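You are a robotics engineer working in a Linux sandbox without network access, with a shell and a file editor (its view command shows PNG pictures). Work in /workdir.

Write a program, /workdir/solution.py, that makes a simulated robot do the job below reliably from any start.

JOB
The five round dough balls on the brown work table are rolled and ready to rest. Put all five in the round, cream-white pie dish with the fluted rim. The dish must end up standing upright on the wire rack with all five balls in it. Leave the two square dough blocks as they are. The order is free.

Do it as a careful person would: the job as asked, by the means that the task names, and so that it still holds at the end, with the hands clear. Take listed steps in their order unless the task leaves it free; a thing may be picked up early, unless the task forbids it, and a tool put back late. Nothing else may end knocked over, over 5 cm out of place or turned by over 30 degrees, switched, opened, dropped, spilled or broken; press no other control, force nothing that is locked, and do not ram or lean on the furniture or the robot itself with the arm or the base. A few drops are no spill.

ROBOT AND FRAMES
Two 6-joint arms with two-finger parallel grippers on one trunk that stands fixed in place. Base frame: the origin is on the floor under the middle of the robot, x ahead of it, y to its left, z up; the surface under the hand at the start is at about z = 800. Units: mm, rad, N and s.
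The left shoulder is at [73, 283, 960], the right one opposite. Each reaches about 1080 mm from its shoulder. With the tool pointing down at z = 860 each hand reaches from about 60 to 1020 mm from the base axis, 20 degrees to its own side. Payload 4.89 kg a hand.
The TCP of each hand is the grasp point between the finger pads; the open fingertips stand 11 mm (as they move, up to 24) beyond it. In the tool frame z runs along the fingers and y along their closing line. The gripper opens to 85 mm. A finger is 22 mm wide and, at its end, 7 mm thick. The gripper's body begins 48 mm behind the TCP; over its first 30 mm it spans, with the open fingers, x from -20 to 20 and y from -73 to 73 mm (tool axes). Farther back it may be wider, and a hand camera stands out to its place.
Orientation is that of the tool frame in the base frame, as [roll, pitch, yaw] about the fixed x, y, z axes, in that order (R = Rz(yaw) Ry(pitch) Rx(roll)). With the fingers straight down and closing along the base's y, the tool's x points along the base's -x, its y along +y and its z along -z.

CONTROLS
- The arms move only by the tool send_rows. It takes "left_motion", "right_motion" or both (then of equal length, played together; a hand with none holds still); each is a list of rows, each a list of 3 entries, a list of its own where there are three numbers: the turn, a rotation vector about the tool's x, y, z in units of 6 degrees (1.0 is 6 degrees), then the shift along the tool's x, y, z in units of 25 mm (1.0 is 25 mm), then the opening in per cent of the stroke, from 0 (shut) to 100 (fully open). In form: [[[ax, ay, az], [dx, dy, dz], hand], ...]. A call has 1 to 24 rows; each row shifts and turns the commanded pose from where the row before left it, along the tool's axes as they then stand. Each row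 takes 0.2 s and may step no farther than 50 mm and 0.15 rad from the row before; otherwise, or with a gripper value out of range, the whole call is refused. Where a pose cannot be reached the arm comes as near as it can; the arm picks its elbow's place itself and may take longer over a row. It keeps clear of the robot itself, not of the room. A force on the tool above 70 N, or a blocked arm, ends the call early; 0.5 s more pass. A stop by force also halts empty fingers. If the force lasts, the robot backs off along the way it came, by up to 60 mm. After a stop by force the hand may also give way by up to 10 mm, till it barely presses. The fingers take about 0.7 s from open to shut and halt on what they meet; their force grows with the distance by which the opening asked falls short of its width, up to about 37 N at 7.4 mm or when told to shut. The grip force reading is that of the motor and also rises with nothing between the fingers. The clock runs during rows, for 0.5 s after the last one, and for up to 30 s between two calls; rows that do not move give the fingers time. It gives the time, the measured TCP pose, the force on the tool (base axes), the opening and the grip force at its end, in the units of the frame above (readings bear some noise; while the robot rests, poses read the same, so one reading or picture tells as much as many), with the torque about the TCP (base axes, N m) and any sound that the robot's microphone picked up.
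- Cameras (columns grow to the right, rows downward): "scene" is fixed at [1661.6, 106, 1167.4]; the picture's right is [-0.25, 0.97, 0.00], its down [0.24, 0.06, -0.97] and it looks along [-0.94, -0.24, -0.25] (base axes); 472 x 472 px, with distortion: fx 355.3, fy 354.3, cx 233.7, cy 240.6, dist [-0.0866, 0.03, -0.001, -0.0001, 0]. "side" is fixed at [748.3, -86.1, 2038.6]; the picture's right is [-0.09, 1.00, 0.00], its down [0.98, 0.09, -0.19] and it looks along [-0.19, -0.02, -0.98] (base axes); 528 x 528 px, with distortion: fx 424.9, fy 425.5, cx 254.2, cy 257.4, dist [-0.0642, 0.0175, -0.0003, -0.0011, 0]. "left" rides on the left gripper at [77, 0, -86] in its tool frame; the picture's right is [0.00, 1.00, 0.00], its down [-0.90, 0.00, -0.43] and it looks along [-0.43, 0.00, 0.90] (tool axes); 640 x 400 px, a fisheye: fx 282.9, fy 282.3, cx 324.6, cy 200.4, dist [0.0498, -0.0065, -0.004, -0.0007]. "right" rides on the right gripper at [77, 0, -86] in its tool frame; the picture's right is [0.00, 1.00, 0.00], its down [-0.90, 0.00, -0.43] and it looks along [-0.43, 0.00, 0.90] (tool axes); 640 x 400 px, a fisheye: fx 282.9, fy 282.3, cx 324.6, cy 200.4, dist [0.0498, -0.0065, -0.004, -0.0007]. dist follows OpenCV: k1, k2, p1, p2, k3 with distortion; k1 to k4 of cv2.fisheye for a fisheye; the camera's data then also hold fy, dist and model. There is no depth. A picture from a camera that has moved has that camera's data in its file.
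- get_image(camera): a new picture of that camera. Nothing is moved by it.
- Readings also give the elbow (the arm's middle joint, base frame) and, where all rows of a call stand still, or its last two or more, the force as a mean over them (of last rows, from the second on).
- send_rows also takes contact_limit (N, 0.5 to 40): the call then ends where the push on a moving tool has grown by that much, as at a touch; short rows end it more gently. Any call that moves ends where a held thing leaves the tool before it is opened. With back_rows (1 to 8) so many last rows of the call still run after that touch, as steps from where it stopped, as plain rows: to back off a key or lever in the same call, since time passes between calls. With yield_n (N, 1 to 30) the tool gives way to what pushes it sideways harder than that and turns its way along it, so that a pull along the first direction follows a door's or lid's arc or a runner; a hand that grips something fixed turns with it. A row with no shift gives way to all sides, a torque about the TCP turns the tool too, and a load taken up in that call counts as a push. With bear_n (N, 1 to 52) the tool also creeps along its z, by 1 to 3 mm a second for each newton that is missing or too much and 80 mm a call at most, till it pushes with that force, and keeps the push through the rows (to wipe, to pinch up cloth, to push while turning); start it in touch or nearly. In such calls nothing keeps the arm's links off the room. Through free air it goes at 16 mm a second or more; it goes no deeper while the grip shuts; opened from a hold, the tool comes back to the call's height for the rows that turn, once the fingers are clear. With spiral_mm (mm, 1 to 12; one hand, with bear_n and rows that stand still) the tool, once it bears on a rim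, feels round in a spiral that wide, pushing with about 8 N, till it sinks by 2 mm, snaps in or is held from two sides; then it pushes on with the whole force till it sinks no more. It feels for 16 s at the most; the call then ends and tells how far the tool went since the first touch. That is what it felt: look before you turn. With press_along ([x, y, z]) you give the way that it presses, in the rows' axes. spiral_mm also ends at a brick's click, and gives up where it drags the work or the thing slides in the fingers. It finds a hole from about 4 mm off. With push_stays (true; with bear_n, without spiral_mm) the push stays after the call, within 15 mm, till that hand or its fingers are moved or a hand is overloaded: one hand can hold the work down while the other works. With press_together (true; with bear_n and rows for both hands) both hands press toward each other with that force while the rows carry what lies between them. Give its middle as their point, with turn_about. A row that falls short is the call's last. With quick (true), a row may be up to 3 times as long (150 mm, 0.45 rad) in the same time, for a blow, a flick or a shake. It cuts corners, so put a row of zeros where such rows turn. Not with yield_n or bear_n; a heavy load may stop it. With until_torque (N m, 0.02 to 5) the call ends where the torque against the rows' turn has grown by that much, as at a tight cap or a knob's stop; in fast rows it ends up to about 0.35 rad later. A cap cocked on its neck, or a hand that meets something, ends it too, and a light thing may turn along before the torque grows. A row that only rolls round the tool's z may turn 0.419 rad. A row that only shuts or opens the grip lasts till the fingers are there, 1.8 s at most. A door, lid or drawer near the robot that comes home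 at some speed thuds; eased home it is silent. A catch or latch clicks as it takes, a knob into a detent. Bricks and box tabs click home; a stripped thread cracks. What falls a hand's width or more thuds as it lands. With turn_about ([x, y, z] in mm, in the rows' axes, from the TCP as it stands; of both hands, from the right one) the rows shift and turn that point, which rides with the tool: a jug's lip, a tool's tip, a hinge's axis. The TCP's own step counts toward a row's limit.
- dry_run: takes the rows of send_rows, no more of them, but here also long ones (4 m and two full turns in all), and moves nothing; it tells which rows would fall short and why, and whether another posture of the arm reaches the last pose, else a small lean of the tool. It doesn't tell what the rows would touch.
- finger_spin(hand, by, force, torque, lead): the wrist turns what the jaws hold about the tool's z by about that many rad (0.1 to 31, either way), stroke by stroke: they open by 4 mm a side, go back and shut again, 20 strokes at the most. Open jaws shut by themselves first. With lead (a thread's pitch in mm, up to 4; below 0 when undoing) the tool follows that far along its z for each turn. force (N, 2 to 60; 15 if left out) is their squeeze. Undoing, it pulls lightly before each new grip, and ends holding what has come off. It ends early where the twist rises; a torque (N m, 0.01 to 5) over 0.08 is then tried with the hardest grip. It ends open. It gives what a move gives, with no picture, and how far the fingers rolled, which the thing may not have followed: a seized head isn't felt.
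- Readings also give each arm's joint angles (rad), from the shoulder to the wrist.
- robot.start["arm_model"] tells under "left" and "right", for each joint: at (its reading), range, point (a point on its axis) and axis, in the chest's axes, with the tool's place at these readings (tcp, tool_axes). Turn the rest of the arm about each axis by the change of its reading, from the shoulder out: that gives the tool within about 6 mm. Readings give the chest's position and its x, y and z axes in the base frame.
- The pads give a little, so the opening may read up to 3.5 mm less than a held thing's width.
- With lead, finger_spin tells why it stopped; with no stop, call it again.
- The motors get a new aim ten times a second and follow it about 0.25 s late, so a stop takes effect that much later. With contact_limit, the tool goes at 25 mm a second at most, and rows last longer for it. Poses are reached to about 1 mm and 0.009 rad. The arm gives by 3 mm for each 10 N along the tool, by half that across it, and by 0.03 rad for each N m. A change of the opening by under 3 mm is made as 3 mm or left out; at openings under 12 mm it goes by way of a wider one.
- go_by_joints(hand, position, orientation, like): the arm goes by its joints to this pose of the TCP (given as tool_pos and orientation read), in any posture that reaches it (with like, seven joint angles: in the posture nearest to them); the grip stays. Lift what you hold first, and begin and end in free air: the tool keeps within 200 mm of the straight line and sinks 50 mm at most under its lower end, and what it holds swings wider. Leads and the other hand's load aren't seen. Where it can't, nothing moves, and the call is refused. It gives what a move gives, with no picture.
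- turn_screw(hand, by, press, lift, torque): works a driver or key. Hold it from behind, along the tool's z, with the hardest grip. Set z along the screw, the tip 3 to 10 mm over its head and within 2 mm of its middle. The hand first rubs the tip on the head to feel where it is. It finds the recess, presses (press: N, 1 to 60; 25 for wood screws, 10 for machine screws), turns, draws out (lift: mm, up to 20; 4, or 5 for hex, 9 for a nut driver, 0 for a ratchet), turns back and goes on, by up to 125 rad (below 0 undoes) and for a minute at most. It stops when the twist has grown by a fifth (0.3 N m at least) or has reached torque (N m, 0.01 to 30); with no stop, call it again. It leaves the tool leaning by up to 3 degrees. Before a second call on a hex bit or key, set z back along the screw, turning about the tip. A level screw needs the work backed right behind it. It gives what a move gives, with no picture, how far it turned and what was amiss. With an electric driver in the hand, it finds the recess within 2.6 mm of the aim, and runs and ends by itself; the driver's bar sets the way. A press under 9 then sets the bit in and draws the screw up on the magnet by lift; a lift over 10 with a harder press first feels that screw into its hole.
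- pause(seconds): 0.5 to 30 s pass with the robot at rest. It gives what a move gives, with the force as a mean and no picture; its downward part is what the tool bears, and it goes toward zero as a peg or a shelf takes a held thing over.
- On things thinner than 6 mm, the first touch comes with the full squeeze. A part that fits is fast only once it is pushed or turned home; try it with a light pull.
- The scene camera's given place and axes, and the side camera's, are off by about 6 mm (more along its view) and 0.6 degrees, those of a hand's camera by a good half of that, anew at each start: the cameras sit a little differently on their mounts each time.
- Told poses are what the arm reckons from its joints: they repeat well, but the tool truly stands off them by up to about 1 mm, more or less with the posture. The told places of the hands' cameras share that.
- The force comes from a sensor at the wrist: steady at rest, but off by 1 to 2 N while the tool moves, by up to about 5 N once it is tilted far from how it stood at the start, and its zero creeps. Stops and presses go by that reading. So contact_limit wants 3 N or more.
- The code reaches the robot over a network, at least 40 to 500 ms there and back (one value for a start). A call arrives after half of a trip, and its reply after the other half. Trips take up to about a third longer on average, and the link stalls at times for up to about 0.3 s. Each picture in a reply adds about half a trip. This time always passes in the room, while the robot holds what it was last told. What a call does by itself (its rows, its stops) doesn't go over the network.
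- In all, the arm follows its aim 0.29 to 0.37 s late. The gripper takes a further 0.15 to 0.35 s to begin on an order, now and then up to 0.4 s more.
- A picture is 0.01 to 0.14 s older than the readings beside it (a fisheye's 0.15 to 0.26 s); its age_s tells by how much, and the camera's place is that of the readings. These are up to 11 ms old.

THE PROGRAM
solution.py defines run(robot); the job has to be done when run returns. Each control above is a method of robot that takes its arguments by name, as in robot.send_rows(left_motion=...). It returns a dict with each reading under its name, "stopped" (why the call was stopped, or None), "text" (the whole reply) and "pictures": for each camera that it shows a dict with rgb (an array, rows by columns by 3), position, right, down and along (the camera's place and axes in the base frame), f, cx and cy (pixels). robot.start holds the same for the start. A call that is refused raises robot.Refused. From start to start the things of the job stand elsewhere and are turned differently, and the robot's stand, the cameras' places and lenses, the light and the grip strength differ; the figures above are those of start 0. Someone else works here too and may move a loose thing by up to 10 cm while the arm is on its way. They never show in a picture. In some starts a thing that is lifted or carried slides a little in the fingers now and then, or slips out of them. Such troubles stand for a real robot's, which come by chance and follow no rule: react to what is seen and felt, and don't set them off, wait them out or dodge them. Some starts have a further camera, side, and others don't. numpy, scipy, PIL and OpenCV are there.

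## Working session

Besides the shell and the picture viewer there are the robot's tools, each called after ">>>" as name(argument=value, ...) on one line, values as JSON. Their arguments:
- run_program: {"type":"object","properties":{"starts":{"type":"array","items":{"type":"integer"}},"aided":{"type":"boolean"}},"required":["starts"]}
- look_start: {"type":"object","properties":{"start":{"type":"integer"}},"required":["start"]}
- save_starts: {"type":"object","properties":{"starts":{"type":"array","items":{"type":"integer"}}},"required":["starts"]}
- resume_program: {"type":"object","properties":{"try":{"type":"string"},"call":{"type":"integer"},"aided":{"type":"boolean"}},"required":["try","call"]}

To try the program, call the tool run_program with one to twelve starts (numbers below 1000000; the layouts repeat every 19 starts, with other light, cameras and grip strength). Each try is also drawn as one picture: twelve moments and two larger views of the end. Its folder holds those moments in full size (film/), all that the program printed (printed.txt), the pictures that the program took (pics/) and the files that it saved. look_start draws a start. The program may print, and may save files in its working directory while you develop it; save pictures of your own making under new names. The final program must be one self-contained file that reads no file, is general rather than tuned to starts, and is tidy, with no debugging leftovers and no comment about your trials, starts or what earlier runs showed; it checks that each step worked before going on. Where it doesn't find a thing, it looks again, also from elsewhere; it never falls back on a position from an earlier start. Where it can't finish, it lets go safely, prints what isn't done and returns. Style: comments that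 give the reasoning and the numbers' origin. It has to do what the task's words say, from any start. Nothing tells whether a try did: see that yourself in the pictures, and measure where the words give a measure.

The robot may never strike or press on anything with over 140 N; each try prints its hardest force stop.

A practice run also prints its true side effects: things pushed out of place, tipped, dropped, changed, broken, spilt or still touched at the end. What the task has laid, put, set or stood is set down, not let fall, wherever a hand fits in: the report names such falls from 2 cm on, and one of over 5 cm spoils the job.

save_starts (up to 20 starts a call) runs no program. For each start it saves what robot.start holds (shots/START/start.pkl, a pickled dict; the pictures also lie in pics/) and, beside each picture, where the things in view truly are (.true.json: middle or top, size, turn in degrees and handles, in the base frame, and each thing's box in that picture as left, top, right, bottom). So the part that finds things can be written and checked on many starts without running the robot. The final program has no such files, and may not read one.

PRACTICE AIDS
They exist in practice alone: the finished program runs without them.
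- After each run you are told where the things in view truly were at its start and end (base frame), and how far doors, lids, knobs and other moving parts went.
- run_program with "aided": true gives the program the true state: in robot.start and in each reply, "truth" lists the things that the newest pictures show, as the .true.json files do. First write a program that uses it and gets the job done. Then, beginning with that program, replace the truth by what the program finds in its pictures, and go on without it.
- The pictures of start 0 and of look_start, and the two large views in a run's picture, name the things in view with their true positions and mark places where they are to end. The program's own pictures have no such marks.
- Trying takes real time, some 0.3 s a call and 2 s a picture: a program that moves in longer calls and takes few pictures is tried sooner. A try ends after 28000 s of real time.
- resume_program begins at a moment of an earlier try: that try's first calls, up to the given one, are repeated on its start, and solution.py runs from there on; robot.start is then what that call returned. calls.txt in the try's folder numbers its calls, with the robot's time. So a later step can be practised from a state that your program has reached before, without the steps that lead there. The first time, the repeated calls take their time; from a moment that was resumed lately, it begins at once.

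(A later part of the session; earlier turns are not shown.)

```bash
cd /workdir && cat src/p0_head.py src/p1_see.py
```

```text
"""Put five dough balls into the pie dish and stand the dish on the wire rack.

The right hand sets the balls into the dish one by one. Then both hands carry the
dish by opposite sides of its wall: full, it weighs about 14 N at 0.12 m from the
rim, which is more torque than one pair of jaws is sure to hold.

Things are found with the hand cameras, and looked at again from close by just before
they are touched, since someone may have moved them. Lengths are in mm, angles in rad.
"""
from collections import namedtuple

import cv2
import numpy as np
from scipy import ndimage
from scipy.spatial.transform import Rotation

# The things, by their measured sizes. Heights are above what they stand on.
TABLE_Z = 800.0
BALLS = 5
BALL_MIDDLE = 19.0       # the balls are 50 to 57 wide and 37 to 41 high
BALL_TOP = 41.0
BALL_SQUAT = 0.78        # half height over radius
BLOCK_RADIUS = 38.0      # half the diagonal of a square block
BLOCK_HEIGHT = 24.0
DISH_HEIGHT = 45.0
DISH_FLOOR = 7.0
DISH_RIM = 127.5         # outer radius, midway between the crests and hollows of the flutes
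DISH_FOOT = 104.0        # radius on which it stands
WALL_TOP = 124.5         # radius of the middle of the wall at the rim
WALL_LEAN = np.radians(27)
RACK_HEIGHT = 18.0
RACK_HALF = np.array([200.0, 130.0])
WORK_EDGE = -520.0       # to the right of this y stand the scale and the tools

# The robot, from its description and arm_model.
HANDS = ("left", "right")
ARM_BASE = {"left": np.array([60.0, 420.0, 960.0]), "right": np.array([60.0, -420.0, 960.0])}
STROKE = 85.0
UP = np.array([0.0, 0.0, 1.0])
POINTING_DOWN = np.diag([-1.0, 1.0, -1.0])

# The handling.
SPARE_REACH = 12.0       # keeps the elbow bent by 0.35 rad
BALL_PLAY = 18.0         # opening beyond a ball's width to go round it
BALL_RELEASE = 6.0       # the same to let it go, between other balls
RING = 64.0              # from the middle ball to the four round it: leaves 10 between and at the wall
GRIP_SIDE = np.radians(85)  # azimuth from the dish's middle at which the left hand best takes it
WALL_OPENING = 26.0      # 10 to spare on either side of the wall

Pose = namedtuple("Pose", "p R")
Ball = namedtuple("Ball", "centre radius width flaw")
Rack = namedtuple("Rack", "xy yaw")


class Setback(Exception):
    """A step didn't work; the table is looked over again before anything else is tried."""


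def turn(axis, angle):
    return Rotation.from_euler(axis, angle).as_matrix()


def heading(angle):
    """Level unit vectors for one angle or an array of them."""
    return np.stack([np.cos(angle), np.sin(angle), np.zeros_like(angle)], -1)


def bearing(vector):
    return np.arctan2(vector[1], vector[0])


def at(xy, z):
    xy = np.asarray(xy, float)[..., :2]
    return np.concatenate([xy, np.full(xy.shape[:-1] + (1,), float(z))], -1)


def apart(a, b):
    """Distance on the table's plane."""
    return np.linalg.norm(np.asarray(a)[..., :2] - np.asarray(b)[..., :2], axis=-1)


def grid(*axes):
    return np.stack(np.meshgrid(*axes, indexing="ij"), -1)


def tip_reach(opening):
    """How far the fingertips stand beyond the TCP: they swing on 57 mm links, from 11 (open) to 24."""
    return np.sqrt(57.0 ** 2 - (opening / 2 - 5.5) ** 2) - 32.4


# ---------------------------------------------------------------- seeing

class Camera:
    """A picture with the geometry that maps points of the base frame into it."""

    def __init__(self, picture, shift=0.0):
        self.picture = picture
        self.position = np.asarray(picture["position"], float) + shift
        self.axes = np.array([picture["right"], picture["down"], picture["along"]], float)

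    def project(self, points):
        x, y, z = np.moveaxis((points - self.position) @ self.axes.T, -1, 0)
        picture, k = self.picture, self.picture["dist"]
        if picture["model"] == "fisheye":
            off_axis = np.hypot(x, y) + 1e-9
            angle = np.minimum(np.arctan2(off_axis, z), 1.4)
            scale = angle * np.polyval([k[3], k[2], k[1], k[0], 1], angle ** 2) / off_axis
            a, b = x * scale, y * scale
        else:
            a, b = np.clip([x, y] / np.maximum(z, 1), -1.2, 1.2)
            r2 = a * a + b * b
            scale = np.polyval([k[4], k[1], k[0], 1], r2)
            a, b = (a * scale + 2 * k[2] * a * b + k[3] * (r2 + 2 * a * a),
                    b * scale + 2 * k[3] * a * b + k[2] * (r2 + 2 * b * b))
        return np.stack([picture["cx"] + picture["f"] * a, picture["cy"] + picture["fy"] * b], -1)

    def sample(self, layer, points):
        """Values of a picture-sized layer where the points appear; 0 outside the picture."""
        pixels = self.project(points)
        return ndimage.map_coordinates(layer, [pixels[..., 1], pixels[..., 0]], order=1)

    def onto_level(self, point, z):
        """Where the line of sight through the point meets the height z."""
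        ray = point - self.position
        return self.position + ray * (z - self.position[2]) / ray[2]


def mount_error(picture, tool, opening):
    """How far a hand camera sits off its told place (tool axes), from the pads in its picture.

    The pads are at known places in the tool frame. Their faces are darker than their grey
    sides and than the table, so the right shift puts every edge between dark and light.
    """
    half, tip, step = opening / 2, tip_reach(opening), 0.6
    heel = tip - 37.5
    edges = [  # from, to, step to the dark side, step to the light side
        ([11, half, heel + 2], [11, half, tip - 4], [-step, 0, 0], [0, step, 0]),
        ([-11, half, heel + 8], [-11, half, tip - 4], [step, 0, 0], [-step, 0, 0]),
        ([-8, half, tip], [8, half, tip], [0, 0, -step], [0, 0, step]),
        ([11, half + 1, heel], [11, half + 5, heel], [-step, 0, 0], [0, 0, step]),
    ]
    dark, light = (np.vstack([(np.linspace(edge[0], edge[1], 14) + edge[side]) * [1, finger, 1]
                              for edge in edges for finger in (1, -1)]) for side in (2, 3))
    camera = Camera(picture)
    grey = cv2.GaussianBlur(np.log(picture["rgb"].mean(2) + 8), (0, 0), 1.0)
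    best = np.zeros(3)
    for span in (np.arange(-12, 12.1, 1.0), np.arange(-1, 1.1, 0.2)):
        shifts = best + grid(span, span, span).reshape(-1, 1, 3)
        contrast = (camera.sample(grey, tool.p + (light - shifts) @ tool.R.T)
                    - camera.sample(grey, tool.p + (dark - shifts) @ tool.R.T))
        score = np.tanh(3 * contrast).mean(1)
        best = shifts[score.argmax(), 0]
    return best if score.max() > 0.45 else None


class View(Camera):
    """A hand camera's picture, sorted by colour into dough, white dish and table."""

    def __init__(self, picture, tool, opening, mount):
        super().__init__(picture, tool.R @ mount)
        self.tool = tool
        value = picture["rgb"].astype(np.float32) / 255
        linear = np.where(value < 0.04045, value / 12.92, ((value + 0.055) / 1.055) ** 2.4)
        gripper = self.gripper_mask(opening)
        rows, columns = np.indices(gripper.shape)
        in_lens = np.hypot(columns - picture["cx"], rows - picture["cy"]) < 1.07 * picture["f"]
        self.seen = (in_lens & (cv2.dilate(gripper, np.ones((5, 5))) == 0)).astype(np.float32)

        # The gripper is a neutral dark grey, so it tells the colour cast.
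        card = linear[in_lens & (cv2.erode(gripper, np.ones((15, 15))) > 0)]
        card = card[card.sum(1) <= np.percentile(card.sum(1), 70)].mean(0) + 1e-4
        red, green, blue = cv2.split(cv2.GaussianBlur(linear * (card[1] / card), (0, 0), 0.7))

        # In linear light, glare changes saturation but not hue. Hue (0 red, 1 yellow) is about
        # 0.16 for the table and 0.45 for dough; saturation is 0.8 for both and 0.2 for the dish.
        self.saturation = (red - blue) / (red + 0.004)
        hue = (green - blue) / (np.maximum(red - blue, 0) + 0.004)
        self.dough = np.clip(np.minimum((hue - 0.31) / 0.1, (self.saturation - 0.6) / 0.12), -1, 1)
        self.light = np.sqrt(blue / card[1])
        self.white = np.clip(np.minimum((0.62 - self.saturation) / 0.15, self.light - 1.6), -1, 1)

    def gripper_mask(self, opening):
        """The pixels that the hand's own fingers and palm cover."""
        half, tip = opening / 2, tip_reach(opening)
        solids = [  # each is the hull of cuts: (half depth in x, from y, to y, z) in tool axes
            [(11, half, half + 7, tip - 1), (11, half, half + 10, tip - 10), (11, half, half + 10, tip - 38)],
            [(17, half, half + 11, tip - 40), (14, half + 22, half + 30, tip - 44), (17, 8, 48 + half / 2, -68)],
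            [(37, 0, 40, -62), (37, 0, 40, -80)],
            [(14, 0, 24, -47), (14, 0, 24, -62)],
        ]
        mask = np.zeros(self.picture["rgb"].shape[:2], np.uint8)
        for cuts in solids:
            corners = np.array([(x, y, z) for depth, inner, outer, z in cuts
                                for x in (-depth, depth) for y in np.linspace(inner, outer, 3)])
            for finger in (1, -1):
                pixels = self.project(self.tool.p + (corners * [1, finger, 1]) @ self.tool.R.T)
                cv2.fillConvexPoly(mask, cv2.convexHull(np.round(pixels).astype(np.int32)), 1)
        return mask

    def plan(self, z, step, *layers):
        """The layers as maps of the level z, over the part of the table that the hands reach."""
        points = at(grid(np.arange(100, 1250, step), np.arange(-800, 600, step)), z)
        pixels = self.project(points).astype(np.float32)
        maps = [cv2.remap(layer.astype(np.float32), pixels, None, cv2.INTER_LINEAR)
                for layer in (self.seen, *layers)]
        # Beyond 65 degrees from the vertical a map is too smeared to use.
        steep = apart(points, self.position) < 2.15 * (self.position[2] - z)
        return points, (maps[0] > 0.99) & steep, *maps[1:]


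def fit_outline(angles, radii, stiffness):
    """Fit radius = size + shift + oval to edge points round a centre, with outliers weighted down.

    The five terms are 1, cos, sin, cos 2a and sin 2a; stiffness holds each of them to zero.
    Gives their factors and the residuals.
    """
    terms = outline_terms(angles)
    weight = np.ones(len(angles))
    for scale in (5, 4, 3, 2.5, 2.5, 2.5):
        factors = np.linalg.solve(terms.T * weight @ terms + np.diag(stiffness), terms.T * weight @ radii)
        weight = 1 / (1 + ((radii - terms @ factors) / scale) ** 2) ** 2
    return factors, radii - terms @ factors


def outline_terms(angles):
    return np.c_[np.ones(len(angles)), np.cos(angles), np.sin(angles), np.cos(2 * angles), np.sin(2 * angles)]


def outline_ball(view, guess, in_hand=False):
    """The lump of dough whose middle is near the guess, or None if it hasn't a ball's size.

    Its outline is traced on a plane square to the line of sight, and its centre lies on that
    plane. The width is that along the line on which the fingers close. The flaw is how far
    the outline strays from an oval, which is what a ball becomes once it has been gripped.
    """
    # In the hand, the pads hide half of the outline and take up to 5 off the radius.
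    least_share, least_radius = (0.25, 19) if in_hand else (0.4, 23)
    centre = np.array(guess, float)
    angles, radii = np.radians(np.arange(0, 360, 5)), np.arange(8, 46, 0.5)
    ways, rays = heading(angles)[:, :2], np.arange(len(angles))
    for _ in range(4):
        sight = (centre - view.position) / np.linalg.norm(centre - view.position)
        across = np.cross(sight + [1e-6, 0, 0], UP)
        across /= np.linalg.norm(across)
        # Seen at a slant, a squat ball is an ellipse; shrinking one axis makes it a circle.
        axes = np.array([across, np.cross(sight, across)])
        axes[1] *= np.sqrt(sight[2] ** 2 + BALL_SQUAT ** 2 * (1 - sight[2] ** 2))
        points = centre + (ways[:, None] * radii[:, None]) @ axes
        seen = view.sample(view.seen, points) > 0.99
        dough = view.sample(view.dough, points)
        # The edge is the first lasting end of dough beyond 15 mm; highlights lie farther in.
        outside = (ndimage.uniform_filter1d(dough, 3) < 0) & (radii > 15)
        ends = (outside | ~seen).argmax(1)
        found = outside[rays, ends] & seen[rays, ends] & (dough[rays, np.maximum(ends - 5, 0)] > 0)
        # Round a ball that lies on the saturated table, an edge against white is the dish's rim in front of it.
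        beyond = points[rays, np.minimum(ends + 6, len(radii) - 1)]
        if np.mean(found & (view.sample(view.saturation, beyond) > 0.65)) > 0.3:
            found &= view.sample(view.white, beyond) < 0
        if found.mean() < least_share:
            return None
        factors, residual = fit_outline(angles[found], radii[ends[found]] - 0.25 - 26, [0.1, 0.1, 0.1, 1.5, 1.5])
        centre = centre + factors[1:3] @ axes
    outline = ways * (26 + outline_terms(angles) @ factors)[:, None]
    radius = 26 + factors[0]
    if not least_radius < radius < 32:
        return None
    return Ball(centre, radius, np.ptp(outline @ axes @ view.tool.R[:, 1]), np.percentile(abs(residual), 80))


def find_dough(view):
    """Every dough-coloured lump on the table, as its middle and its outline_ball."""
    step = 2.0
    points, seen, dough = view.plan(TABLE_Z + BALL_MIDDLE, step, view.dough)
    mask = ndimage.binary_fill_holes(ndimage.binary_opening(seen & (dough > 0)))
    depth = ndimage.gaussian_filter(ndimage.distance_transform_edt(mask) * step, 1)
    lumps = []
    while depth.max() > 14:
        guess = points[np.unravel_index(depth.argmax(), depth.shape)]
        depth[apart(points, guess) < 36] = 0
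        ball = outline_ball(view, guess)
        middle = guess if ball is None else view.onto_level(ball.centre, guess[2])
        if middle[1] > WORK_EDGE and all(apart(middle, other) > 30 for other, _ in lumps):
            lumps.append((middle, ball))
    return lumps


def fit_rim(view, centre):
    """Middle of the dish's rim if it lies within about 15 of the given one, else None.

    Where most of the rim is in sight, its size in the picture tells its true height.
    """
    angles = np.radians(np.arange(0, 360, 2))
    ways, radius = heading(angles), DISH_RIM
    for reach in (20, 12, 10):
        radii = radius + np.arange(-reach, reach, 0.5)
        points = centre + ways[:, None] * radii[:, None]
        light = np.log(view.sample(view.light, points) + 0.1)
        edges = np.clip((-ndimage.gaussian_filter1d(light, 2, order=1)).argmax(1), 8, len(radii) - 9)
        rays = np.arange(len(angles))
        # Against the pale floor the rim makes no clear step; those rays are left out.
        found = ((view.sample(view.seen, points).min(1) > 0.99)
                 & (light[rays, edges - 6] - light[rays, edges + 6] > 0.22)
                 & (view.sample(view.white, points[rays, edges - 8]) > 0)
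                 & (view.sample(view.dough, points[rays, edges + 8]) < 0.5))
        if found.mean() < 0.18:
            return None
        size_known = found.mean() < 0.6
        factors, residual = fit_outline(angles[found], radii[edges[found]] - radius,
                                        [1e6 if size_known else 0.1, 0.1, 0.1, 1e6, 1e6])
        centre, radius = centre + at(factors[1:3], 0), radius + factors[0]
    # The flutes are 2 mm either side of the circle, and the wall inside it is white all round.
    wall = centre + ways * (radius - 10)
    bare = (view.sample(view.seen, wall) > 0.99) & (view.sample(view.dough, wall) < 0)
    if (np.mean(abs(residual) < 4) < 0.75 or np.sum(abs(residual) < 4) < 0.18 * len(angles)
            or np.mean(view.sample(view.white, wall[bare]) > 0) < 0.85 or abs(radius - DISH_RIM) > 14):
        return None
    return view.position + (centre - view.position) * DISH_RIM / radius


def find_dish(view, z):
    """Middle of the dish's rim wherever it is in the view, or None; z is about the rim's height."""
    step = 3.0
    points, seen, white = view.plan(z, step, view.white)
    span = np.arange(-50, 51) * step
    radius = np.linalg.norm(grid(span, span), axis=-1) - DISH_RIM
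    # White just inside the rim and not white just outside; balls cover neither ring.
    wall, outside = (-22 < radius) & (radius < -6), (7 < radius) & (radius < 21)
    kernel = (wall / wall.sum() - outside / outside.sum()) / 2
    match = cv2.filter2D(white * seen, -1, kernel, borderType=cv2.BORDER_CONSTANT)
    return fit_rim(view, points[np.unravel_index(match.argmax(), match.shape)]) if match.max() > 0.2 else None


def holds_ball(view, centre, width):
    """Whether dough fills the gap between the fingers, also where a ball that sank a little would be."""
    across = np.linspace(-0.32, 0.32, 7) * width
    points = centre + grid([0], across, [-8, 0, 8, 16]).reshape(-1, 3) @ view.tool.R.T
    return np.mean(view.sample(view.dough, points) > 0) > 0.85


def sunk_by(view, centre):
    """How far along the fingers a gripped ball has slid from where its centre was."""
    ball = outline_ball(view, centre, in_hand=True)
    if ball is None:
        return np.inf
    eye, seen = (np.array([view.position, ball.centre]) - centre) @ view.tool.R
    return eye[2] + (seen[2] - eye[2]) * eye[0] / (eye[0] - seen[0])


def find_rack(view):
    """The rack, from its wires: thin grey lines on the saturated table. None if not seen."""
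    step = 2.0
    points, seen, saturation, dough = view.plan(TABLE_Z + RACK_HEIGHT - 2, step, view.saturation, view.dough)
    background = cv2.morphologyEx(saturation, cv2.MORPH_CLOSE, np.ones((7, 7)))
    # Nothing is told by the grey floor, nor where the dish, its dough or the fingers hide the table.
    hidden = ~ndimage.binary_erosion(seen, iterations=3) | ndimage.binary_opening(background < 0.55, np.ones((13, 13)))
    hidden |= ndimage.binary_dilation(ndimage.binary_erosion(dough > 0, iterations=3), iterations=8)
    hidden = ndimage.binary_dilation(hidden, iterations=2)
    wire = np.maximum(np.clip((background - saturation - 0.04) / 0.08, 0, 1), background < 0.55) * ~hidden
    # Up to +1 on the rack, -1 on bare table, 0 where hidden; the rack's border comes out 4 too wide.
    vote = ((np.minimum(4 * cv2.blur(wire, (9, 9)), 1) * 2 - 1) * ~hidden).astype(np.float32)

    # Coarse: the 400 x 260 rectangles that hold most wire, tried at every 4 degrees.
    coarse = cv2.resize(vote, None, fx=0.25, fy=0.25, interpolation=cv2.INTER_AREA)
    span = np.arange(-31, 32) * 4 * step
    guesses = []
    for yaw in np.radians(np.arange(0, 180, 4)):
        inside = (abs(grid(span, span) @ turn("z", yaw)[:2, :2]) < RACK_HALF).all(-1)
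        match = cv2.filter2D(coarse, -1, inside / inside.sum(), borderType=cv2.BORDER_CONSTANT)
        index = np.array(np.unravel_index(match.argmax(), match.shape))
        guesses.append((match.max(), *points[0, 0, :2] + (4 * index + 1.5) * step, yaw))

    # Fine: rack just inside the border and bare table just outside.
    def border(margin):
        a, b = RACK_HALF + margin
        long, short = np.linspace(-180, 180, 37), np.linspace(-110, 110, 23)
        return np.array([[x, y] for y in (-b, b) for x in long] + [[x, y] for x in (-a, a) for y in short])

    def fit_border(guess):
        place = np.array(guess[1:])
        rings = np.array([border(margin) for margin in (-8, 2, 8, 18)])
        for reach, spread in ((30, 0.07), (5, 0.012)):
            shifts = place[:2] + grid(*[np.linspace(-reach, reach, 13)] * 2).reshape(-1, 2)
            fits = []
            for yaw in place[2] + np.linspace(-spread, spread, 9):
                cells = (shifts[:, None, None] + rings @ turn("z", yaw)[:2, :2].T - points[0, 0, :2]) / step
                score = ndimage.map_coordinates(vote, np.moveaxis(cells, -1, 0), order=1).mean(2) @ [1, 1, -1, -1] / 4
                fits.append((score.max(), *shifts[score.argmax()], yaw))
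            score, *place = max(fits)
        return score, *place

    score, x, y, yaw = max(map(fit_border, sorted(guesses)[-3:]))
    # The score is about the share of the border in sight; the dish and the floor may leave a third.
    return Rack(np.array([x, y]), yaw) if score > 0.26 else None
```

```bash
cd /workdir && cat src/p3_arms.py src/p4_job.py
```

```text
# ---------------------------------------------------------------- moving

def between(start, goal, share):
    """A pose on the straight way. Turns go by way of pointing down, never round the wrist's limit."""
    first, last = (Rotation.from_matrix(pose.R @ POINTING_DOWN).as_rotvec() for pose in (start, goal))
    return Pose(start.p + share * (goal.p - start.p),
                Rotation.from_rotvec(first + share * (last - first)).as_matrix() @ POINTING_DOWN)


class Arms:
    """Both arms, moved to poses in the base frame.

    Rows are steps from the commanded pose, which is kept in aim. For a free hand it is the
    measured pose. Loaded hands give way, so theirs is reckoned along until a stop resets it.
    """

    def __init__(self, robot):
        self.robot = robot
        self.reading = robot.start
        self.loaded = False
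        self.aim = {hand: self.pose(hand) for hand in HANDS}
        self.opening = dict.fromkeys(HANDS, STROKE)
        self.mount = {hand: mount_error(robot.start["pictures"][hand], self.pose(hand), self.gap(hand))
                      for hand in HANDS}

    def pose(self, hand):
        return Pose(np.array(self.reading[f"{hand}_tool_pos"], float),
                    Rotation.from_euler("xyz", self.reading[f"{hand}_orientation"]).as_matrix())

    def gap(self, hand):
        return float(self.reading[f"{hand}_opening"])

    def force(self, hand):
        return np.array(self.reading[f"{hand}_force"], float)

    def send(self, paths, **guards):
        """Play one pose a row for each hand in paths; tells why the call was stopped, or None."""
        motions = {}
        for hand, path in paths.items():
            motions[f"{hand}_motion"] = [
                [(Rotation.from_matrix(a.R.T @ b.R).as_rotvec(degrees=True) / 6).tolist(),
                 (a.R.T @ (b.p - a.p) / 25).tolist(), 100 * self.opening[hand] / STROKE]
                for a, b in zip([self.aim[hand]] + path, path)]
        try:
            self.reading = self.robot.send_rows(**motions, **guards)
        except self.robot.Refused as refusal:
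            return f"refused: {refusal}"
        stopped = self.reading["stopped"]
        if not stopped and any(np.linalg.norm(self.pose(hand).p - path[-1].p) > 15 for hand, path in paths.items()):
            stopped = "an arm fell short"
        if self.loaded and not stopped:
            self.aim.update({hand: path[-1] for hand, path in paths.items()})
        else:
            self.aim = {hand: self.pose(hand) for hand in HANDS}
        return stopped

    def follow(self, way, speed, **guards):
        """Go along way(share), which gives each hand's pose, easing in and out; speed is the peak in mm/s."""
        marks = [way(share) for share in np.linspace(0, 1, 21)]
        # A turn counts as a move on a 300 mm arm, so that 225 mm/s keeps both limits of a row.
        length = 20 * max(max(np.linalg.norm(b[hand].p - a[hand].p),
                              300 * Rotation.from_matrix(a[hand].R.T @ b[hand].R).magnitude())
                          for a, b in zip(marks, marks[1:]) for hand in a)
        rows = max(np.ceil(1.5 * length / (0.2 * speed)), 2)
        calls = int(np.ceil(rows / 24))
        phase = np.linspace(0, 1, int(np.ceil(rows / calls)) + 1)[1:]
        for call in range(calls):
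            poses = [way((call + share) / calls) for share in phase ** 2 * (3 - 2 * phase)]
            stopped = self.send({hand: [pose[hand] for pose in poses] for hand in poses[0]}, **guards)
            if stopped:
                return stopped
        return None

    def try_move(self, goals, speed=220, **guards):
        """Go straight to each hand's goal; tells why that was stopped, or None."""
        starts = dict(self.aim)
        return self.follow(lambda share: {hand: between(starts[hand], goal, share) for hand, goal in goals.items()},
                           speed, **guards)

    def move(self, goals, speed=220):
        stopped = self.try_move(goals, speed)
        if stopped:
            raise Setback(f"a move was stopped ({stopped})")

    def feel_to(self, goals, limit, slack):
        """Go slowly to the goals, stopping at a touch of limit N; one within slack of them is no harm."""
        stopped = self.try_move(goals, 60, contact_limit=limit)
        if stopped and any(np.linalg.norm(self.pose(hand).p - goal.p) > slack for hand, goal in goals.items()):
            raise Setback(f"a hand didn't get down to its place ({stopped})")

    def grip(self, rows=4, **openings):
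        """Set the openings; four rows outlast the gripper's delay of up to 0.75 s."""
        self.opening.update({hand: float(np.clip(opening, 0, STROKE)) for hand, opening in openings.items()})
        return self.send({hand: [self.aim[hand]] * rows for hand in openings})

    def look(self, hand):
        picture = self.robot.get_image(camera=hand)["pictures"][hand]
        if self.mount[hand] is None:
            self.mount[hand] = mount_error(picture, self.pose(hand), self.gap(hand))
        mount = np.zeros(3) if self.mount[hand] is None else self.mount[hand]
        return View(picture, self.pose(hand), self.gap(hand), mount)


# ---------------------------------------------------------------- the job

# A hand camera has a free view from 15 degrees behind it to 35 ahead, and far to either side.
TABLE_VIEWS = [overhead(400, 40, 1240), overhead(560, 60, 1200), overhead(340, -100, 1240),
               overhead(460, 130, 1100), overhead(700, -200, 1200), overhead(760, 40, 1100, 15)]
RACK_VIEWS = [overhead(640, -290, 1240, 3), overhead(740, -240, 1220, 8), overhead(560, -380, 1260),
              overhead(700, -60, 1200, 10)]
# Above the right arm's work, with the forearm over everything on the counter to the left.
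LEFT_REST = overhead(330, 300, 1240)
CLEAR_Z = 900.0          # from this height on, empty fingers pass over all that they work with
HOVER = 85.0             # from here a hand camera sees what is to be gripped, and the fingers are clear
CHECK_LIFT = 16.0        # twice what a held ball may sink, and too low for a loose one to come to harm
DISH_LIFT = 38.0         # clears the rack and the blocks, with 4 of sag
SETBACKS = 12            # two for each ball and for the dish


class Job:
    def __init__(self, robot):
        self.arms = Arms(robot)
        self.table = Table()
        self.reached_for = []

    def travel(self, **goals):
        """Bring empty hands to their goals, first rising clear if they are low."""
        aim = self.arms.aim
        low = {hand: raised(aim[hand], CLEAR_Z - aim[hand].p[2]) for hand in goals if aim[hand].p[2] < CLEAR_Z - 15}
        if low:
            self.arms.move(low, 120)
        self.arms.move(goals)

    def look_from(self, pose):
        self.arms.opening["right"] = STROKE
        self.travel(right=pose)
        return self.arms.look("right")

    def see_dish(self, view):
        """The middle of the dish's foot as this view shows it, or None."""
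        table = self.table
        rim = None if table.dish is None else fit_rim(view, table.dish + DISH_HEIGHT * UP)
        if rim is None:
            rim = find_dish(view, (TABLE_Z if table.dish is None else table.dish[2]) + DISH_HEIGHT)
        if rim is None:
            return None
        level = table.level(rim, DISH_FOOT)
        return at(view.onto_level(rim, level + DISH_HEIGHT), level)

    def see_dough(self, view):
        """Bring the balls and blocks up to date with a view; gives the balls that it shows."""
        table = self.table
        balls, others = [], []
        for middle, ball in find_dough(view):
            # A ball strays from an oval by up to 1.5 and a square block by 2.3 or more.
            # In the dish there are no blocks, but neighbours blur the outline.
            if ball is not None and ball.flaw < (3.0 if table.in_dish(middle) else 1.9):
                balls.append(ball._replace(centre=view.onto_level(ball.centre, table.support(middle) + BALL_MIDDLE)))
            else:
                others.append(middle)

        def remains(point, fresh):
            """Not seen anew, but hidden or still showing as dough; otherwise it has been moved."""
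            showing = view.sample(view.seen, point[None])[0] < 0.99 or view.sample(view.dough, point[None])[0] > 0
            return showing and all(apart(point, other) > 35 for other in fresh)

        table.balls = balls + [old for old in table.balls if remains(old.centre, [new.centre for new in balls])]
        table.blocks = [block for block in others + [old for old in table.blocks if remains(old, others)]
                        if not table.in_dish(block) and all(apart(block, ball.centre) > 35 for ball in table.balls)]
        return balls

    def survey(self):
        """Look from one place after another until the dish and all five balls are found."""
        table = self.table
        views = TABLE_VIEWS
        if table.dish is not None and not table.loose_balls():
            views = [plan_view(table.dish)] + views
        table.balls, dish = [], None
        for pose in views:
            view = self.look_from(pose)
            if dish is None:
                dish = self.see_dish(view)
                table.dish = table.dish if dish is None else dish
            self.see_dough(view)
            if dish is not None and len(table.balls) >= BALLS:
                return
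        if dish is None:
            raise Setback("the dish is not to be seen")

    def locate_rack(self):
        """A rack that is partly out of sight can fit wrongly, so two views have to agree."""
        found = [] if self.table.rack is None else [self.table.rack]
        for pose in RACK_VIEWS:
            rack = find_rack(self.look_from(pose))
            if rack is not None:
                if any(apart(rack.xy, other.xy) < 15 and abs(np.sin(rack.yaw - other.yaw)) < 0.1 for other in found):
                    self.table.rack = rack
                    return
                found.append(rack)
        raise Setback("the rack is not to be seen")

    def next_ball(self):
        """The loose ball least often reached for, or None. One that resists thrice waits till the dish is away."""
        def attempts(ball):
            return sum(apart(ball.centre, place) < 20 for place in self.reached_for)

        ball = min(self.table.loose_balls(), key=attempts, default=None)
        return ball if ball is not None and (attempts(ball) < 3 or self.dish_on_rack()) else None

    def approach(self, ball):
        """Hover over the ball, following it if it has been moved; gives it as seen from there."""
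        arms, table = self.arms, self.table
        for _ in range(4):
            lean, pose = plan_pick(table, ball)
            arms.opening["right"] = min(ball.width + BALL_PLAY, STROKE)
            self.travel(right=backed(pose, HOVER))
            expected = ball.centre
            view = arms.look("right")
            dish = self.see_dish(view)
            if dish is not None and apart(dish, table.dish) > 20:
                table.move_dish(dish)
            # It may have been moved by up to 100.
            near = [seen for seen in self.see_dough(view)
                    if apart(seen.centre, expected) < 125 and not table.in_dish(seen.centre)]
            if not near:
                raise Setback("a ball is no longer where it was")
            ball = min(near, key=lambda seen: apart(seen.centre, expected))
            # Within 12, the way down still passes the ball with the fingers' play.
            if apart(ball.centre, expected) < 12:
                return ball, lean, around_ball(ball.centre, pose.R)
        raise Setback("a ball doesn't stay in one place")

    def pick_up(self, ball, pose):
        """Close on the ball and check the grip with a low lift; gives the pose from which it has come up."""
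        arms, dish = self.arms, self.table.dish
        arms.feel_to({"right": pose}, limit=5, slack=4)
        close = outline_ball(arms.look("right"), ball.centre, in_hand=True)
        if close is None or np.linalg.norm(close.centre - ball.centre) > 7:
            raise Setback("the ball isn't between the fingers")
        # Two steps, so that the pads meet the dough gently and centre it before they dent it.
        arms.grip(rows=2, right=pinch_opening(ball) + 4)
        arms.grip(right=pinch_opening(ball))
        # A ball under the overhang of the dish's wall is drawn out as it rises.
        away = heading(bearing(ball.centre - dish)) * max(DISH_RIM + ball.radius + 10 - apart(ball.centre, dish), 0)
        pose = Pose(pose.p + away, pose.R)
        arms.try_move({"right": raised(pose, CHECK_LIFT)}, 80)
        # A sound grip lets the ball sink by up to 6.
        if sunk_by(arms.look("right"), close.centre + away + CHECK_LIFT * UP) > 7.5:
            arms.try_move({"right": pose}, 60, contact_limit=5)
            raise Setback("the ball didn't come up with the hand")
        return pose

    def put_in_dish(self, ball, pose, lean):
        """Carry the ball that was gripped in that pose to a free spot in the dish, or else back."""
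        arms, table = self.arms, self.table
        hold = np.array([0, 0, (ball.centre[2] - pose.p[2]) / pose.R[2, 2]])
        # Just high enough to pass over the rim and other balls after sinking 8 in the fingers.
        height = pose.p[2] + table.dish[2] + DISH_FLOOR + BALL_TOP + 10 + BALL_MIDDLE - ball.centre[2]

        def aloft(goal):
            return {"right": Pose(at(goal.p, height), goal.R)}

        def in_hand(view):
            return holds_ball(view, view.tool.p + view.tool.R @ hold, arms.gap("right"))

        try:
            arms.move(aloft(pose), 110)
            for _ in range(4):
                spot, R = plan_place(table, ball, lean)
                arms.move(aloft(around_ball(spot, R)), 170)
                view = arms.look("right")
                if not in_hand(view):
                    raise Setback("the ball has slipped out of the hand")
                dish = self.see_dish(view)
                if dish is None:
                    raise Setback("the dish is no longer under the ball")
                shift = dish - table.dish
                table.move_dish(dish)
                if np.linalg.norm(shift) < 10:
                    arms.feel_to({"right": around_ball(spot + shift, R)}, limit=5, slack=8)
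                    table.balls = [other._replace(centre=spot + shift) if other is ball else other
                                   for other in table.balls]
                    return
            raise Setback("the dish doesn't stay in one place")
        except Setback:
            if in_hand(arms.look("right")):
                arms.try_move(aloft(arms.aim["right"]), 110)
                arms.try_move(aloft(pose), 170)
                arms.try_move({"right": pose}, 60, contact_limit=5)
            raise

    def fetch(self, ball):
        """Take one ball from the table and set it down in the dish."""
        arms = self.arms
        self.reached_for.append(ball.centre)
        ball, lean, pose = self.approach(ball)
        try:
            self.put_in_dish(ball, self.pick_up(ball, pose), lean)
        finally:
            # Out between the neighbours before the fingers open any wider.
            arms.grip(right=max(ball.width + BALL_RELEASE, arms.gap("right")))
            arms.try_move({"right": Pose(at(arms.aim["right"].p, CLEAR_Z), arms.aim["right"].R)}, 120)

    def reach_for_dish(self, side, leans):
        """Put both hands astride the dish's wall."""
        arms, table = self.arms, self.table
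        arms.opening.update(left=WALL_OPENING, right=WALL_OPENING)
        self.travel(**{hand: raised(pose, HOVER) for hand, pose in grips(table.dish, side, leans).items()})
        # Each hand goes by its own camera, whose errors it shares.
        seen = {hand: self.see_dish(arms.look(hand)) for hand in HANDS}
        found = [dish for dish in seen.values() if dish is not None]
        if not found:
            raise Setback("the dish is no longer where it was")
        if any(apart(dish, table.dish) > 12 for dish in found):
            table.move_dish(found[-1])
            raise Setback("the dish has been moved")
        poses = {hand: on_wall(hand, found[0] if seen[hand] is None else seen[hand], side, leans[hand])
                 for hand in HANDS}
        arms.move({hand: backed(pose, 42) for hand, pose in poses.items()}, 100)
        arms.feel_to(poses, limit=8, slack=12)

    def check_dish_held(self):
        """The wall reads 5 to 9 between the jaws; shut jaws read 0."""
        if not all(2.5 < self.arms.gap(hand) < 14 for hand in HANDS):
            raise Setback("a hand hasn't got the dish's wall")

    def load(self, unloaded):
        """The weight on each hand in N; the dish weighs about 11 empty and 14 full."""
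        return {hand: unloaded[hand] - self.arms.force(hand)[2] for hand in HANDS}

    def set_dish_down(self, unloaded):
        """Lower the dish until whatever is under it bears it, and only then open.

        The arm gives by 3 for each 10 N, so steps of 3 never press hard.
        """
        arms = self.arms
        for _ in range(20):
            load = self.load(unloaded)
            if sum(load.values()) < 2.5:
                break
            arms.try_move({hand: raised(arms.aim[hand], -3 * (load[hand] > -2)) for hand in HANDS})
        arms.loaded = False
        arms.grip(left=WALL_OPENING, right=WALL_OPENING)

    def carry_dish(self):
        """Carry the dish level between both hands and stand it on the rack."""
        arms, table = self.arms, self.table
        leans, side, spot, last_side = plan_carry(table)
        if least_reach(grips(spot, last_side, leans)) < 0:
            raise Setback("the rack is out of reach of both hands")
        route = plan_route(table, spot)
        # A ball that isn't in yet may lie right by the wall; then the dish has to pass over it.
        lift = TABLE_Z + (BALL_TOP + 8 if table.missing() else DISH_LIFT) - table.dish[2]
        try:
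            self.reach_for_dish(side, leans)
            unloaded = {hand: arms.force(hand)[2] for hand in HANDS}
            try:
                arms.loaded = True
                arms.grip(left=0, right=0)
                self.check_dish_held()
                arms.move({hand: raised(arms.aim[hand], lift) for hand in HANDS}, 40)
                self.check_dish_held()
                if sum(self.load(unloaded).values()) < 8:
                    raise Setback("the dish hasn't come up")
                start = dict(arms.aim)

                def way(share):
                    R = turn("z", share * (last_side - side))
                    return {hand: Pose(route(share) + R @ (pose.p - table.dish), R @ pose.R)
                            for hand, pose in start.items()}

                stopped = arms.follow(way, 100)
                if stopped:
                    raise Setback(f"the carry was stopped ({stopped})")
                self.check_dish_held()
            finally:
                self.set_dish_down(unloaded)
                middle = np.mean([arms.pose(hand).p for hand in HANDS], 0)
                table.move_dish(at(middle, table.level(middle, DISH_FOOT)))
        finally:
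            # Back along the wall until the fingers are over the rim, then up.
            arms.try_move({hand: backed(arms.aim[hand], 60) for hand in HANDS}, 60)
            arms.try_move({hand: raised(backed(arms.aim[hand], 50), 90) for hand in HANDS})
            self.travel(left=LEFT_REST)

    def dish_on_rack(self):
        """The foot may stand over the frame by 15; its middle is then still 89 inside."""
        return self.table.within_rack(self.table.dish) > DISH_FOOT - 15

    def advance(self):
        """Look the table over and do the next thing; tells whether nothing was left to do."""
        table = self.table
        if table.rack is None:
            self.travel(left=LEFT_REST)
            self.locate_rack()
        self.survey()
        ball = self.next_ball()
        if ball is not None:
            self.fetch(ball)
            return False
        rack = table.rack
        self.locate_rack()
        if apart(rack.xy, table.rack.xy) > 15:
            # The heights at which the dish and the balls were reckoned may be wrong now.
            return False
        if not self.dish_on_rack():
            self.carry_dish()
            return False
        return True

    def report(self, finished):
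        """Print what the last pictures show to be left undone."""
        missing = self.table.missing()
        undone = [f"only {BALLS - missing} of the {BALLS} balls are seen in the dish"] if missing else []
        if not (finished and self.dish_on_rack()):
            undone.append("the dish isn't seen standing on the rack")
        print(f"Not done: {'; '.join(undone)}." if undone else "Done: the dish stands on the rack with all five balls.")

    def run(self):
        finished, setbacks = False, 0
        # A step for each ball, one for the dish and one to check, and as many again for repeats.
        for _ in range(2 * (BALLS + 2) + SETBACKS):
            try:
                finished = self.advance()
            except Setback as setback:
                print(f"Setback: {setback}.")
                setbacks += 1
            if finished or setbacks == SETBACKS:
                break
        low = {hand: raised(pose, 1000 - pose.p[2]) for hand, pose in self.arms.aim.items() if pose.p[2] < 1000}
        if low:
            self.arms.try_move(low, 120)
        self.report(finished)


def run(robot):
    Job(robot).run()
```

```bash
cd /workdir && cat src/p2_plan.py; sed -n 58,92p runs/018_start206/calls.txt | cut -c1-160; cat runs/018_start206/pics/085_right.json | head -50
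```

```text
# ---------------------------------------------------------------- planning
# Each plan scores its options in mm: clearance and reach count until there is enough of them,
# and leaning or twisting a hand costs a little, so that the plainest pose wins where all is free.

class Table:
    """Where the things were last seen. The dish is given by the middle of its foot."""

    def __init__(self):
        self.dish = None
        self.rack = None
        self.balls = []
        self.blocks = []

    def in_dish(self, point):
        return self.dish is not None and apart(point, self.dish) < DISH_FOOT

    def missing(self):
        """How many of the five balls are not seen in the dish."""
        return max(BALLS - sum(self.in_dish(ball.centre) for ball in self.balls), 0)

    def loose_balls(self):
        """The balls still to be fetched, the nearest to the dish first."""
        loose = [ball for ball in self.balls if not self.in_dish(ball.centre)]
        roundest = sorted(loose, key=lambda ball: ball.flaw)[:self.missing()]
        return sorted(roundest, key=lambda ball: apart(ball.centre, self.dish))

    def move_dish(self, place):
        """The dish stands elsewhere now, and the balls in it have gone along."""
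        self.balls = [ball._replace(centre=ball.centre + place - self.dish) if self.in_dish(ball.centre) else ball
                      for ball in self.balls]
        self.dish = place

    def within_rack(self, points):
        """How far inside the rack's frame the points lie; negative outside."""
        local = (points[..., :2] - self.rack.xy) @ turn("z", self.rack.yaw)[:2, :2]
        return (RACK_HALF - abs(local)).min(-1)

    def level(self, point, foot=0.0):
        """Height of the middle of a foot of that radius here; beside the rack it rests aslant on its edge."""
        outside = np.inf if self.rack is None else -self.within_rack(point)
        if outside >= foot:
            return TABLE_Z
        return TABLE_Z + RACK_HEIGHT * (foot / (foot + outside) if outside > 0 else 1)

    def support(self, point):
        """Height of the surface on which a ball at this point lies."""
        return self.dish[2] + DISH_FLOOR if self.in_dish(point) else self.level(point)

    def clearance(self, points, but=None, dish=True):
        """Least distance from the points to any known thing but the one given, up to 30."""
        height = points[:, 2] - TABLE_Z
        gaps = [np.linalg.norm((points - ball.centre) / [1, 1, BALL_SQUAT], axis=1) - ball.radius
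                for ball in self.balls if ball is not but]
        gaps += [np.maximum(apart(points, block) - BLOCK_RADIUS, height - BLOCK_HEIGHT) for block in self.blocks]
        if self.rack is not None:
            gaps.append(np.maximum(-self.within_rack(points), height - RACK_HEIGHT))
        if dish and self.dish is not None:
            # In a cut through the dish the wall is a line down from the rim, 10 thick with its flutes.
            cut = np.c_[apart(points, self.dish) - WALL_TOP, points[:, 2] - self.dish[2] - DISH_HEIGHT]
            down = -np.array([np.sin(WALL_LEAN), np.cos(WALL_LEAN)])
            gaps.append(np.linalg.norm(cut - np.maximum(cut @ down, 0)[:, None] * down, axis=1) - 5)
        return np.min(gaps, initial=30.0)


def hand_outline(pose, opening):
    """Points on the outside of the fingers, the knuckles, the palm and the camera."""
    half, tip = opening / 2, tip_reach(opening)
    fingers = [(x, finger * (half + out), tip - back) for finger in (1, -1) for x in (-11, 0, 11)
               for out, back in ((0, 0), (7, 0), (13, 10), (13, 24), (14, 38), (32, 45))]
    palm = grid([-20, 20], [-60, -30, 0, 30, 60], [-48]).reshape(-1, 3)
    camera = grid([57, 77, 100], [-25, 0, 25], [-82]).reshape(-1, 3)
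    return pose.p + np.vstack([fingers, palm, camera]) @ pose.R.T


def spare_reach(hand, pose):
    """By how much the arm could stretch or fold beyond this pose; the lengths are those of arm_model."""
    wrist = pose.p - 242 * pose.R[:, 2] - ARM_BASE[hand]
    # The wrist is set 134 off the arm's plane, toward the robot's middle.
    swing = bearing(wrist) + np.sign(ARM_BASE[hand][1]) * np.arcsin(134 / max(apart(wrist, [0, 0]), 134))
    link = np.cross(pose.R[:, 2], heading(swing + np.pi / 2))
    forearm = wrist - 100 * link / np.linalg.norm(link)
    stretch = np.hypot(forearm @ heading(swing), forearm[2])
    return min(816 - stretch, stretch - 170)


def leaning(yaw, lean):
    """Fingers down, tipped forward about their closing line so that both stay equally high."""
    return turn("z", yaw) @ turn("y", -lean) @ POINTING_DOWN


def backed(pose, distance):
    return Pose(pose.p - distance * pose.R[:, 2], pose.R)


def raised(pose, height):
    return Pose(pose.p + height * UP, pose.R)


def overhead(x, y, z, lean=0):
    return Pose(np.array([x, y, z], float), leaning(0.0, np.radians(lean)))


def plan_view(point):
    """A pose from which the right hand's camera looks down on the point, as steeply as the arm reaches."""
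    poses = [overhead(point[0] - back, point[1], 1150, back / 20) for back in range(40, 400, 40)]
    return next((pose for pose in poses if spare_reach("right", pose) > 2 * SPARE_REACH), poses[-1])


def pinch_opening(ball):
    """Dough holds by being dented: 8 for a small ball, 11 for a big and heavier one. More leaves flats."""
    return 0.55 * ball.width + 15


def around_ball(centre, R):
    """The hand round a ball, as low as it can be, since dough creeps down the pads.

    The lowest corner of a fingertip stays 3 above the surface once the fingers have closed.
    """
    height = 3 + 22 * abs(R[2, 2]) + 11 * abs(R[2, 0]) - BALL_MIDDLE
    return Pose(centre + R[:, 2] * height / R[2, 2], R)


def plan_pick(table, ball):
    """The right hand's pose round the ball: in reach, clear of its neighbours, and upright if it can."""
    outward = bearing(ball.centre - ARM_BASE["right"])
    options = []
    for lean in np.radians([0, 10, 20, 28, 35, 40]):
        for twist in np.radians(np.arange(-80, 81, 10)):
            pose = around_ball(ball.centre, leaning(outward + twist, lean))
            if min(spare_reach("right", pose), spare_reach("right", raised(pose, 60))) > SPARE_REACH:
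                gap = table.clearance(hand_outline(pose, ball.width + BALL_PLAY), but=ball)
                options.append((min(gap, 12) - 8 * lean - 2 * abs(twist), lean, pose))
    if not options:
        raise Setback("a ball lies out of reach")
    return max(options, key=lambda option: option[0])[1:]


def plan_place(table, ball, lean):
    """A free spot in the dish and the hand's orientation there.

    One ball goes in the middle and four round it, which leaves room for the fingers between
    them, also for those that carry the dish later. Other spots serve if a ball has shifted.
    """
    middle = table.dish + (DISH_FLOOR + BALL_MIDDLE) * UP
    outward = bearing(middle - ARM_BASE["right"])
    spots = [(middle, 4.0)] + [(middle + RING * heading(angle), -np.cos(4 * (angle - GRIP_SIDE)))
                               for angle in GRIP_SIDE + np.radians(np.arange(0, 360, 15))]
    # The hand keeps its lean or straightens to clear the rim, unless the dish's far side is then out of reach.
    upright = raised(around_ball(middle + RING * heading(outward), leaning(outward, 0)), 50)
    least = 0 if spare_reach("right", upright) > SPARE_REACH else np.radians(20)
    tilts = {max(min(lean, most), least) for most in (lean, np.radians(20), np.radians(10))}
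    options = []
    for spot, liking in spots:
        room = min([apart(spot, other.centre) - other.radius - ball.radius for other in table.balls] + [6])
        for tilt in tilts if room > -3 else ():
            for twist in np.radians(np.arange(-80, 81, 16)):
                R = leaning(outward + twist, tilt)
                gap = table.clearance(hand_outline(around_ball(spot, R), ball.width + BALL_RELEASE))
                options.append((2 * room + min(gap, 10) + liking - 6 * (lean - tilt) - abs(twist) / 2, spot, R))
    if not options:
        raise Setback("there is no free spot in the dish")
    return max(options, key=lambda option: option[0])[1:]


def on_wall(hand, dish, side, lean):
    """A hand astride the dish's wall, with the pads flat on it and their middle 15 below the rim.

    The left hand is at the azimuth side and the right hand opposite. The lean tips the hand
    in the plane of the wall, away from the robot, which adds reach.
    """
    outward = heading(side if hand == "left" else side - np.pi)
    down = -outward * np.sin(WALL_LEAN) - UP * np.cos(WALL_LEAN)
    closing = np.cross(down, heading(side + np.pi / 2))
    R = np.c_[np.cross(closing, down), closing, down] @ turn("y", -lean)
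    return Pose(dish + WALL_TOP * outward + DISH_HEIGHT * UP + 15 * down - 8 * R[:, 2], R)


def grips(dish, side, leans):
    return {hand: on_wall(hand, dish, side, leans[hand]) for hand in HANDS}


def least_reach(poses):
    return min(spare_reach(hand, raised(pose, lift)) for hand, pose in poses.items() for lift in (0, 25))


def plan_lift(table, leans):
    """The side from which to take the dish where it stands: the fingers must miss balls and blocks."""
    options = []
    for side in np.radians(np.arange(55, 146, 5)):
        poses = grips(table.dish, side, leans)
        gap = min(table.clearance(hand_outline(pose, WALL_OPENING), dish=False) for pose in poses.values())
        shortfall = max(SPARE_REACH - least_reach(poses), 0)
        options.append((2 * min(gap, 6) - 4 * shortfall - 4 * abs(side - GRIP_SIDE), side))
    return max(options)


def plan_set_down(table, leans):
    """The spot on the rack and the side there: as central as both arms reach, with the whole foot on it."""
    options = []
    for along, across in grid(np.arange(-84, 85, 14), [-12, 0, 12]).reshape(-1, 2):
        spot = at(table.rack.xy, TABLE_Z + RACK_HEIGHT) + turn("z", table.rack.yaw) @ [along, across, 0]
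        for side in np.radians(np.arange(90, 146, 9)):
            spare = least_reach(grips(spot, side, leans))
            score = min(spare, 35) + 4 * min(spare - SPARE_REACH, 0) - 0.5 * abs(along) - abs(across) - 3 * side
            options.append((score, spot, side))
    return max(options, key=lambda option: option[0])


def plan_carry(table):
    """The hands' leans, their side at the start, the spot on the rack, and their side there."""
    options = []
    for left, right in ((10, 10), (25, 10), (15, 25), (30, 20), (30, 30)):
        leans = {"left": np.radians(left), "right": np.radians(right)}
        lift, set_down = plan_lift(table, leans), plan_set_down(table, leans)
        options.append((lift[0] + set_down[0] - 0.2 * (left + right), leans, lift[1], *set_down[1:]))
    return max(options, key=lambda option: option[0])[1:]


def plan_route(table, spot):
    """The dish's way to the spot, bowed to the left as far as it takes not to pass over a block."""
    start = table.dish
    left = heading(bearing(spot - start) + np.pi / 2)

    def route(share, bow):
        return at(start + share * (spot - start) + 4 * share * (1 - share) * bow * left, start[2])

    def score(bow):
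        points = np.array([route(share, bow) for share in np.linspace(0.1, 0.9, 17)])
        return min([apart(points, block).min() for block in table.blocks] + [DISH_RIM + BLOCK_RADIUS]) - bow / 10

    bow = max(range(0, 101, 20), key=score)
    return lambda share: route(share, bow)
58 125.2 s send_rows
59 125.6 s get_image
60 127.8 s send_rows
61 129.8 s send_rows
62 131.3 s send_rows
63 131.6 s get_image
64 133.4 s send_rows
65 138.2 s send_rows
66 138.6 s get_image
67 139.2 s get_image
68 140.8 s send_rows
69 145.6 s send_rows
70 149.2 s send_rows
71 151.6 s send_rows
72 153.6 s send_rows
73 157.4 s send_rows
74 157.8 s get_image
75 162.2 s send_rows
76 162.6 s get_image
77 167.5 s send_rows
78 167.8 s get_image
79 169.8 s send_rows
80 172.1 s send_rows
81 173.5 s send_rows
82 173.8 s get_image
83 175.6 s send_rows
84 180.9 s send_rows
85 181.2 s get_image
86 181.8 s get_image
87 183.4 s send_rows
88 188.6 s send_rows
89 192.1 s send_rows
90 194.5 s send_rows
91 196.5 s send_rows
92 200.5 s send_rows
{"position": [246.7, -44.2, 970.6], "right": [0.5844, 0.8115, 0.0011], "down": [0.7334, -0.5286, 0.4273], "along": [0.3473, -0.249, -0.9041], "f": 282.9, "cx": 324.6, "cy": 200.4, "fy": 282.3, "dist": [0.0498, -0.0065, -0.004, -0.0007], "model": "fisheye", "age_s": 0.163}
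```

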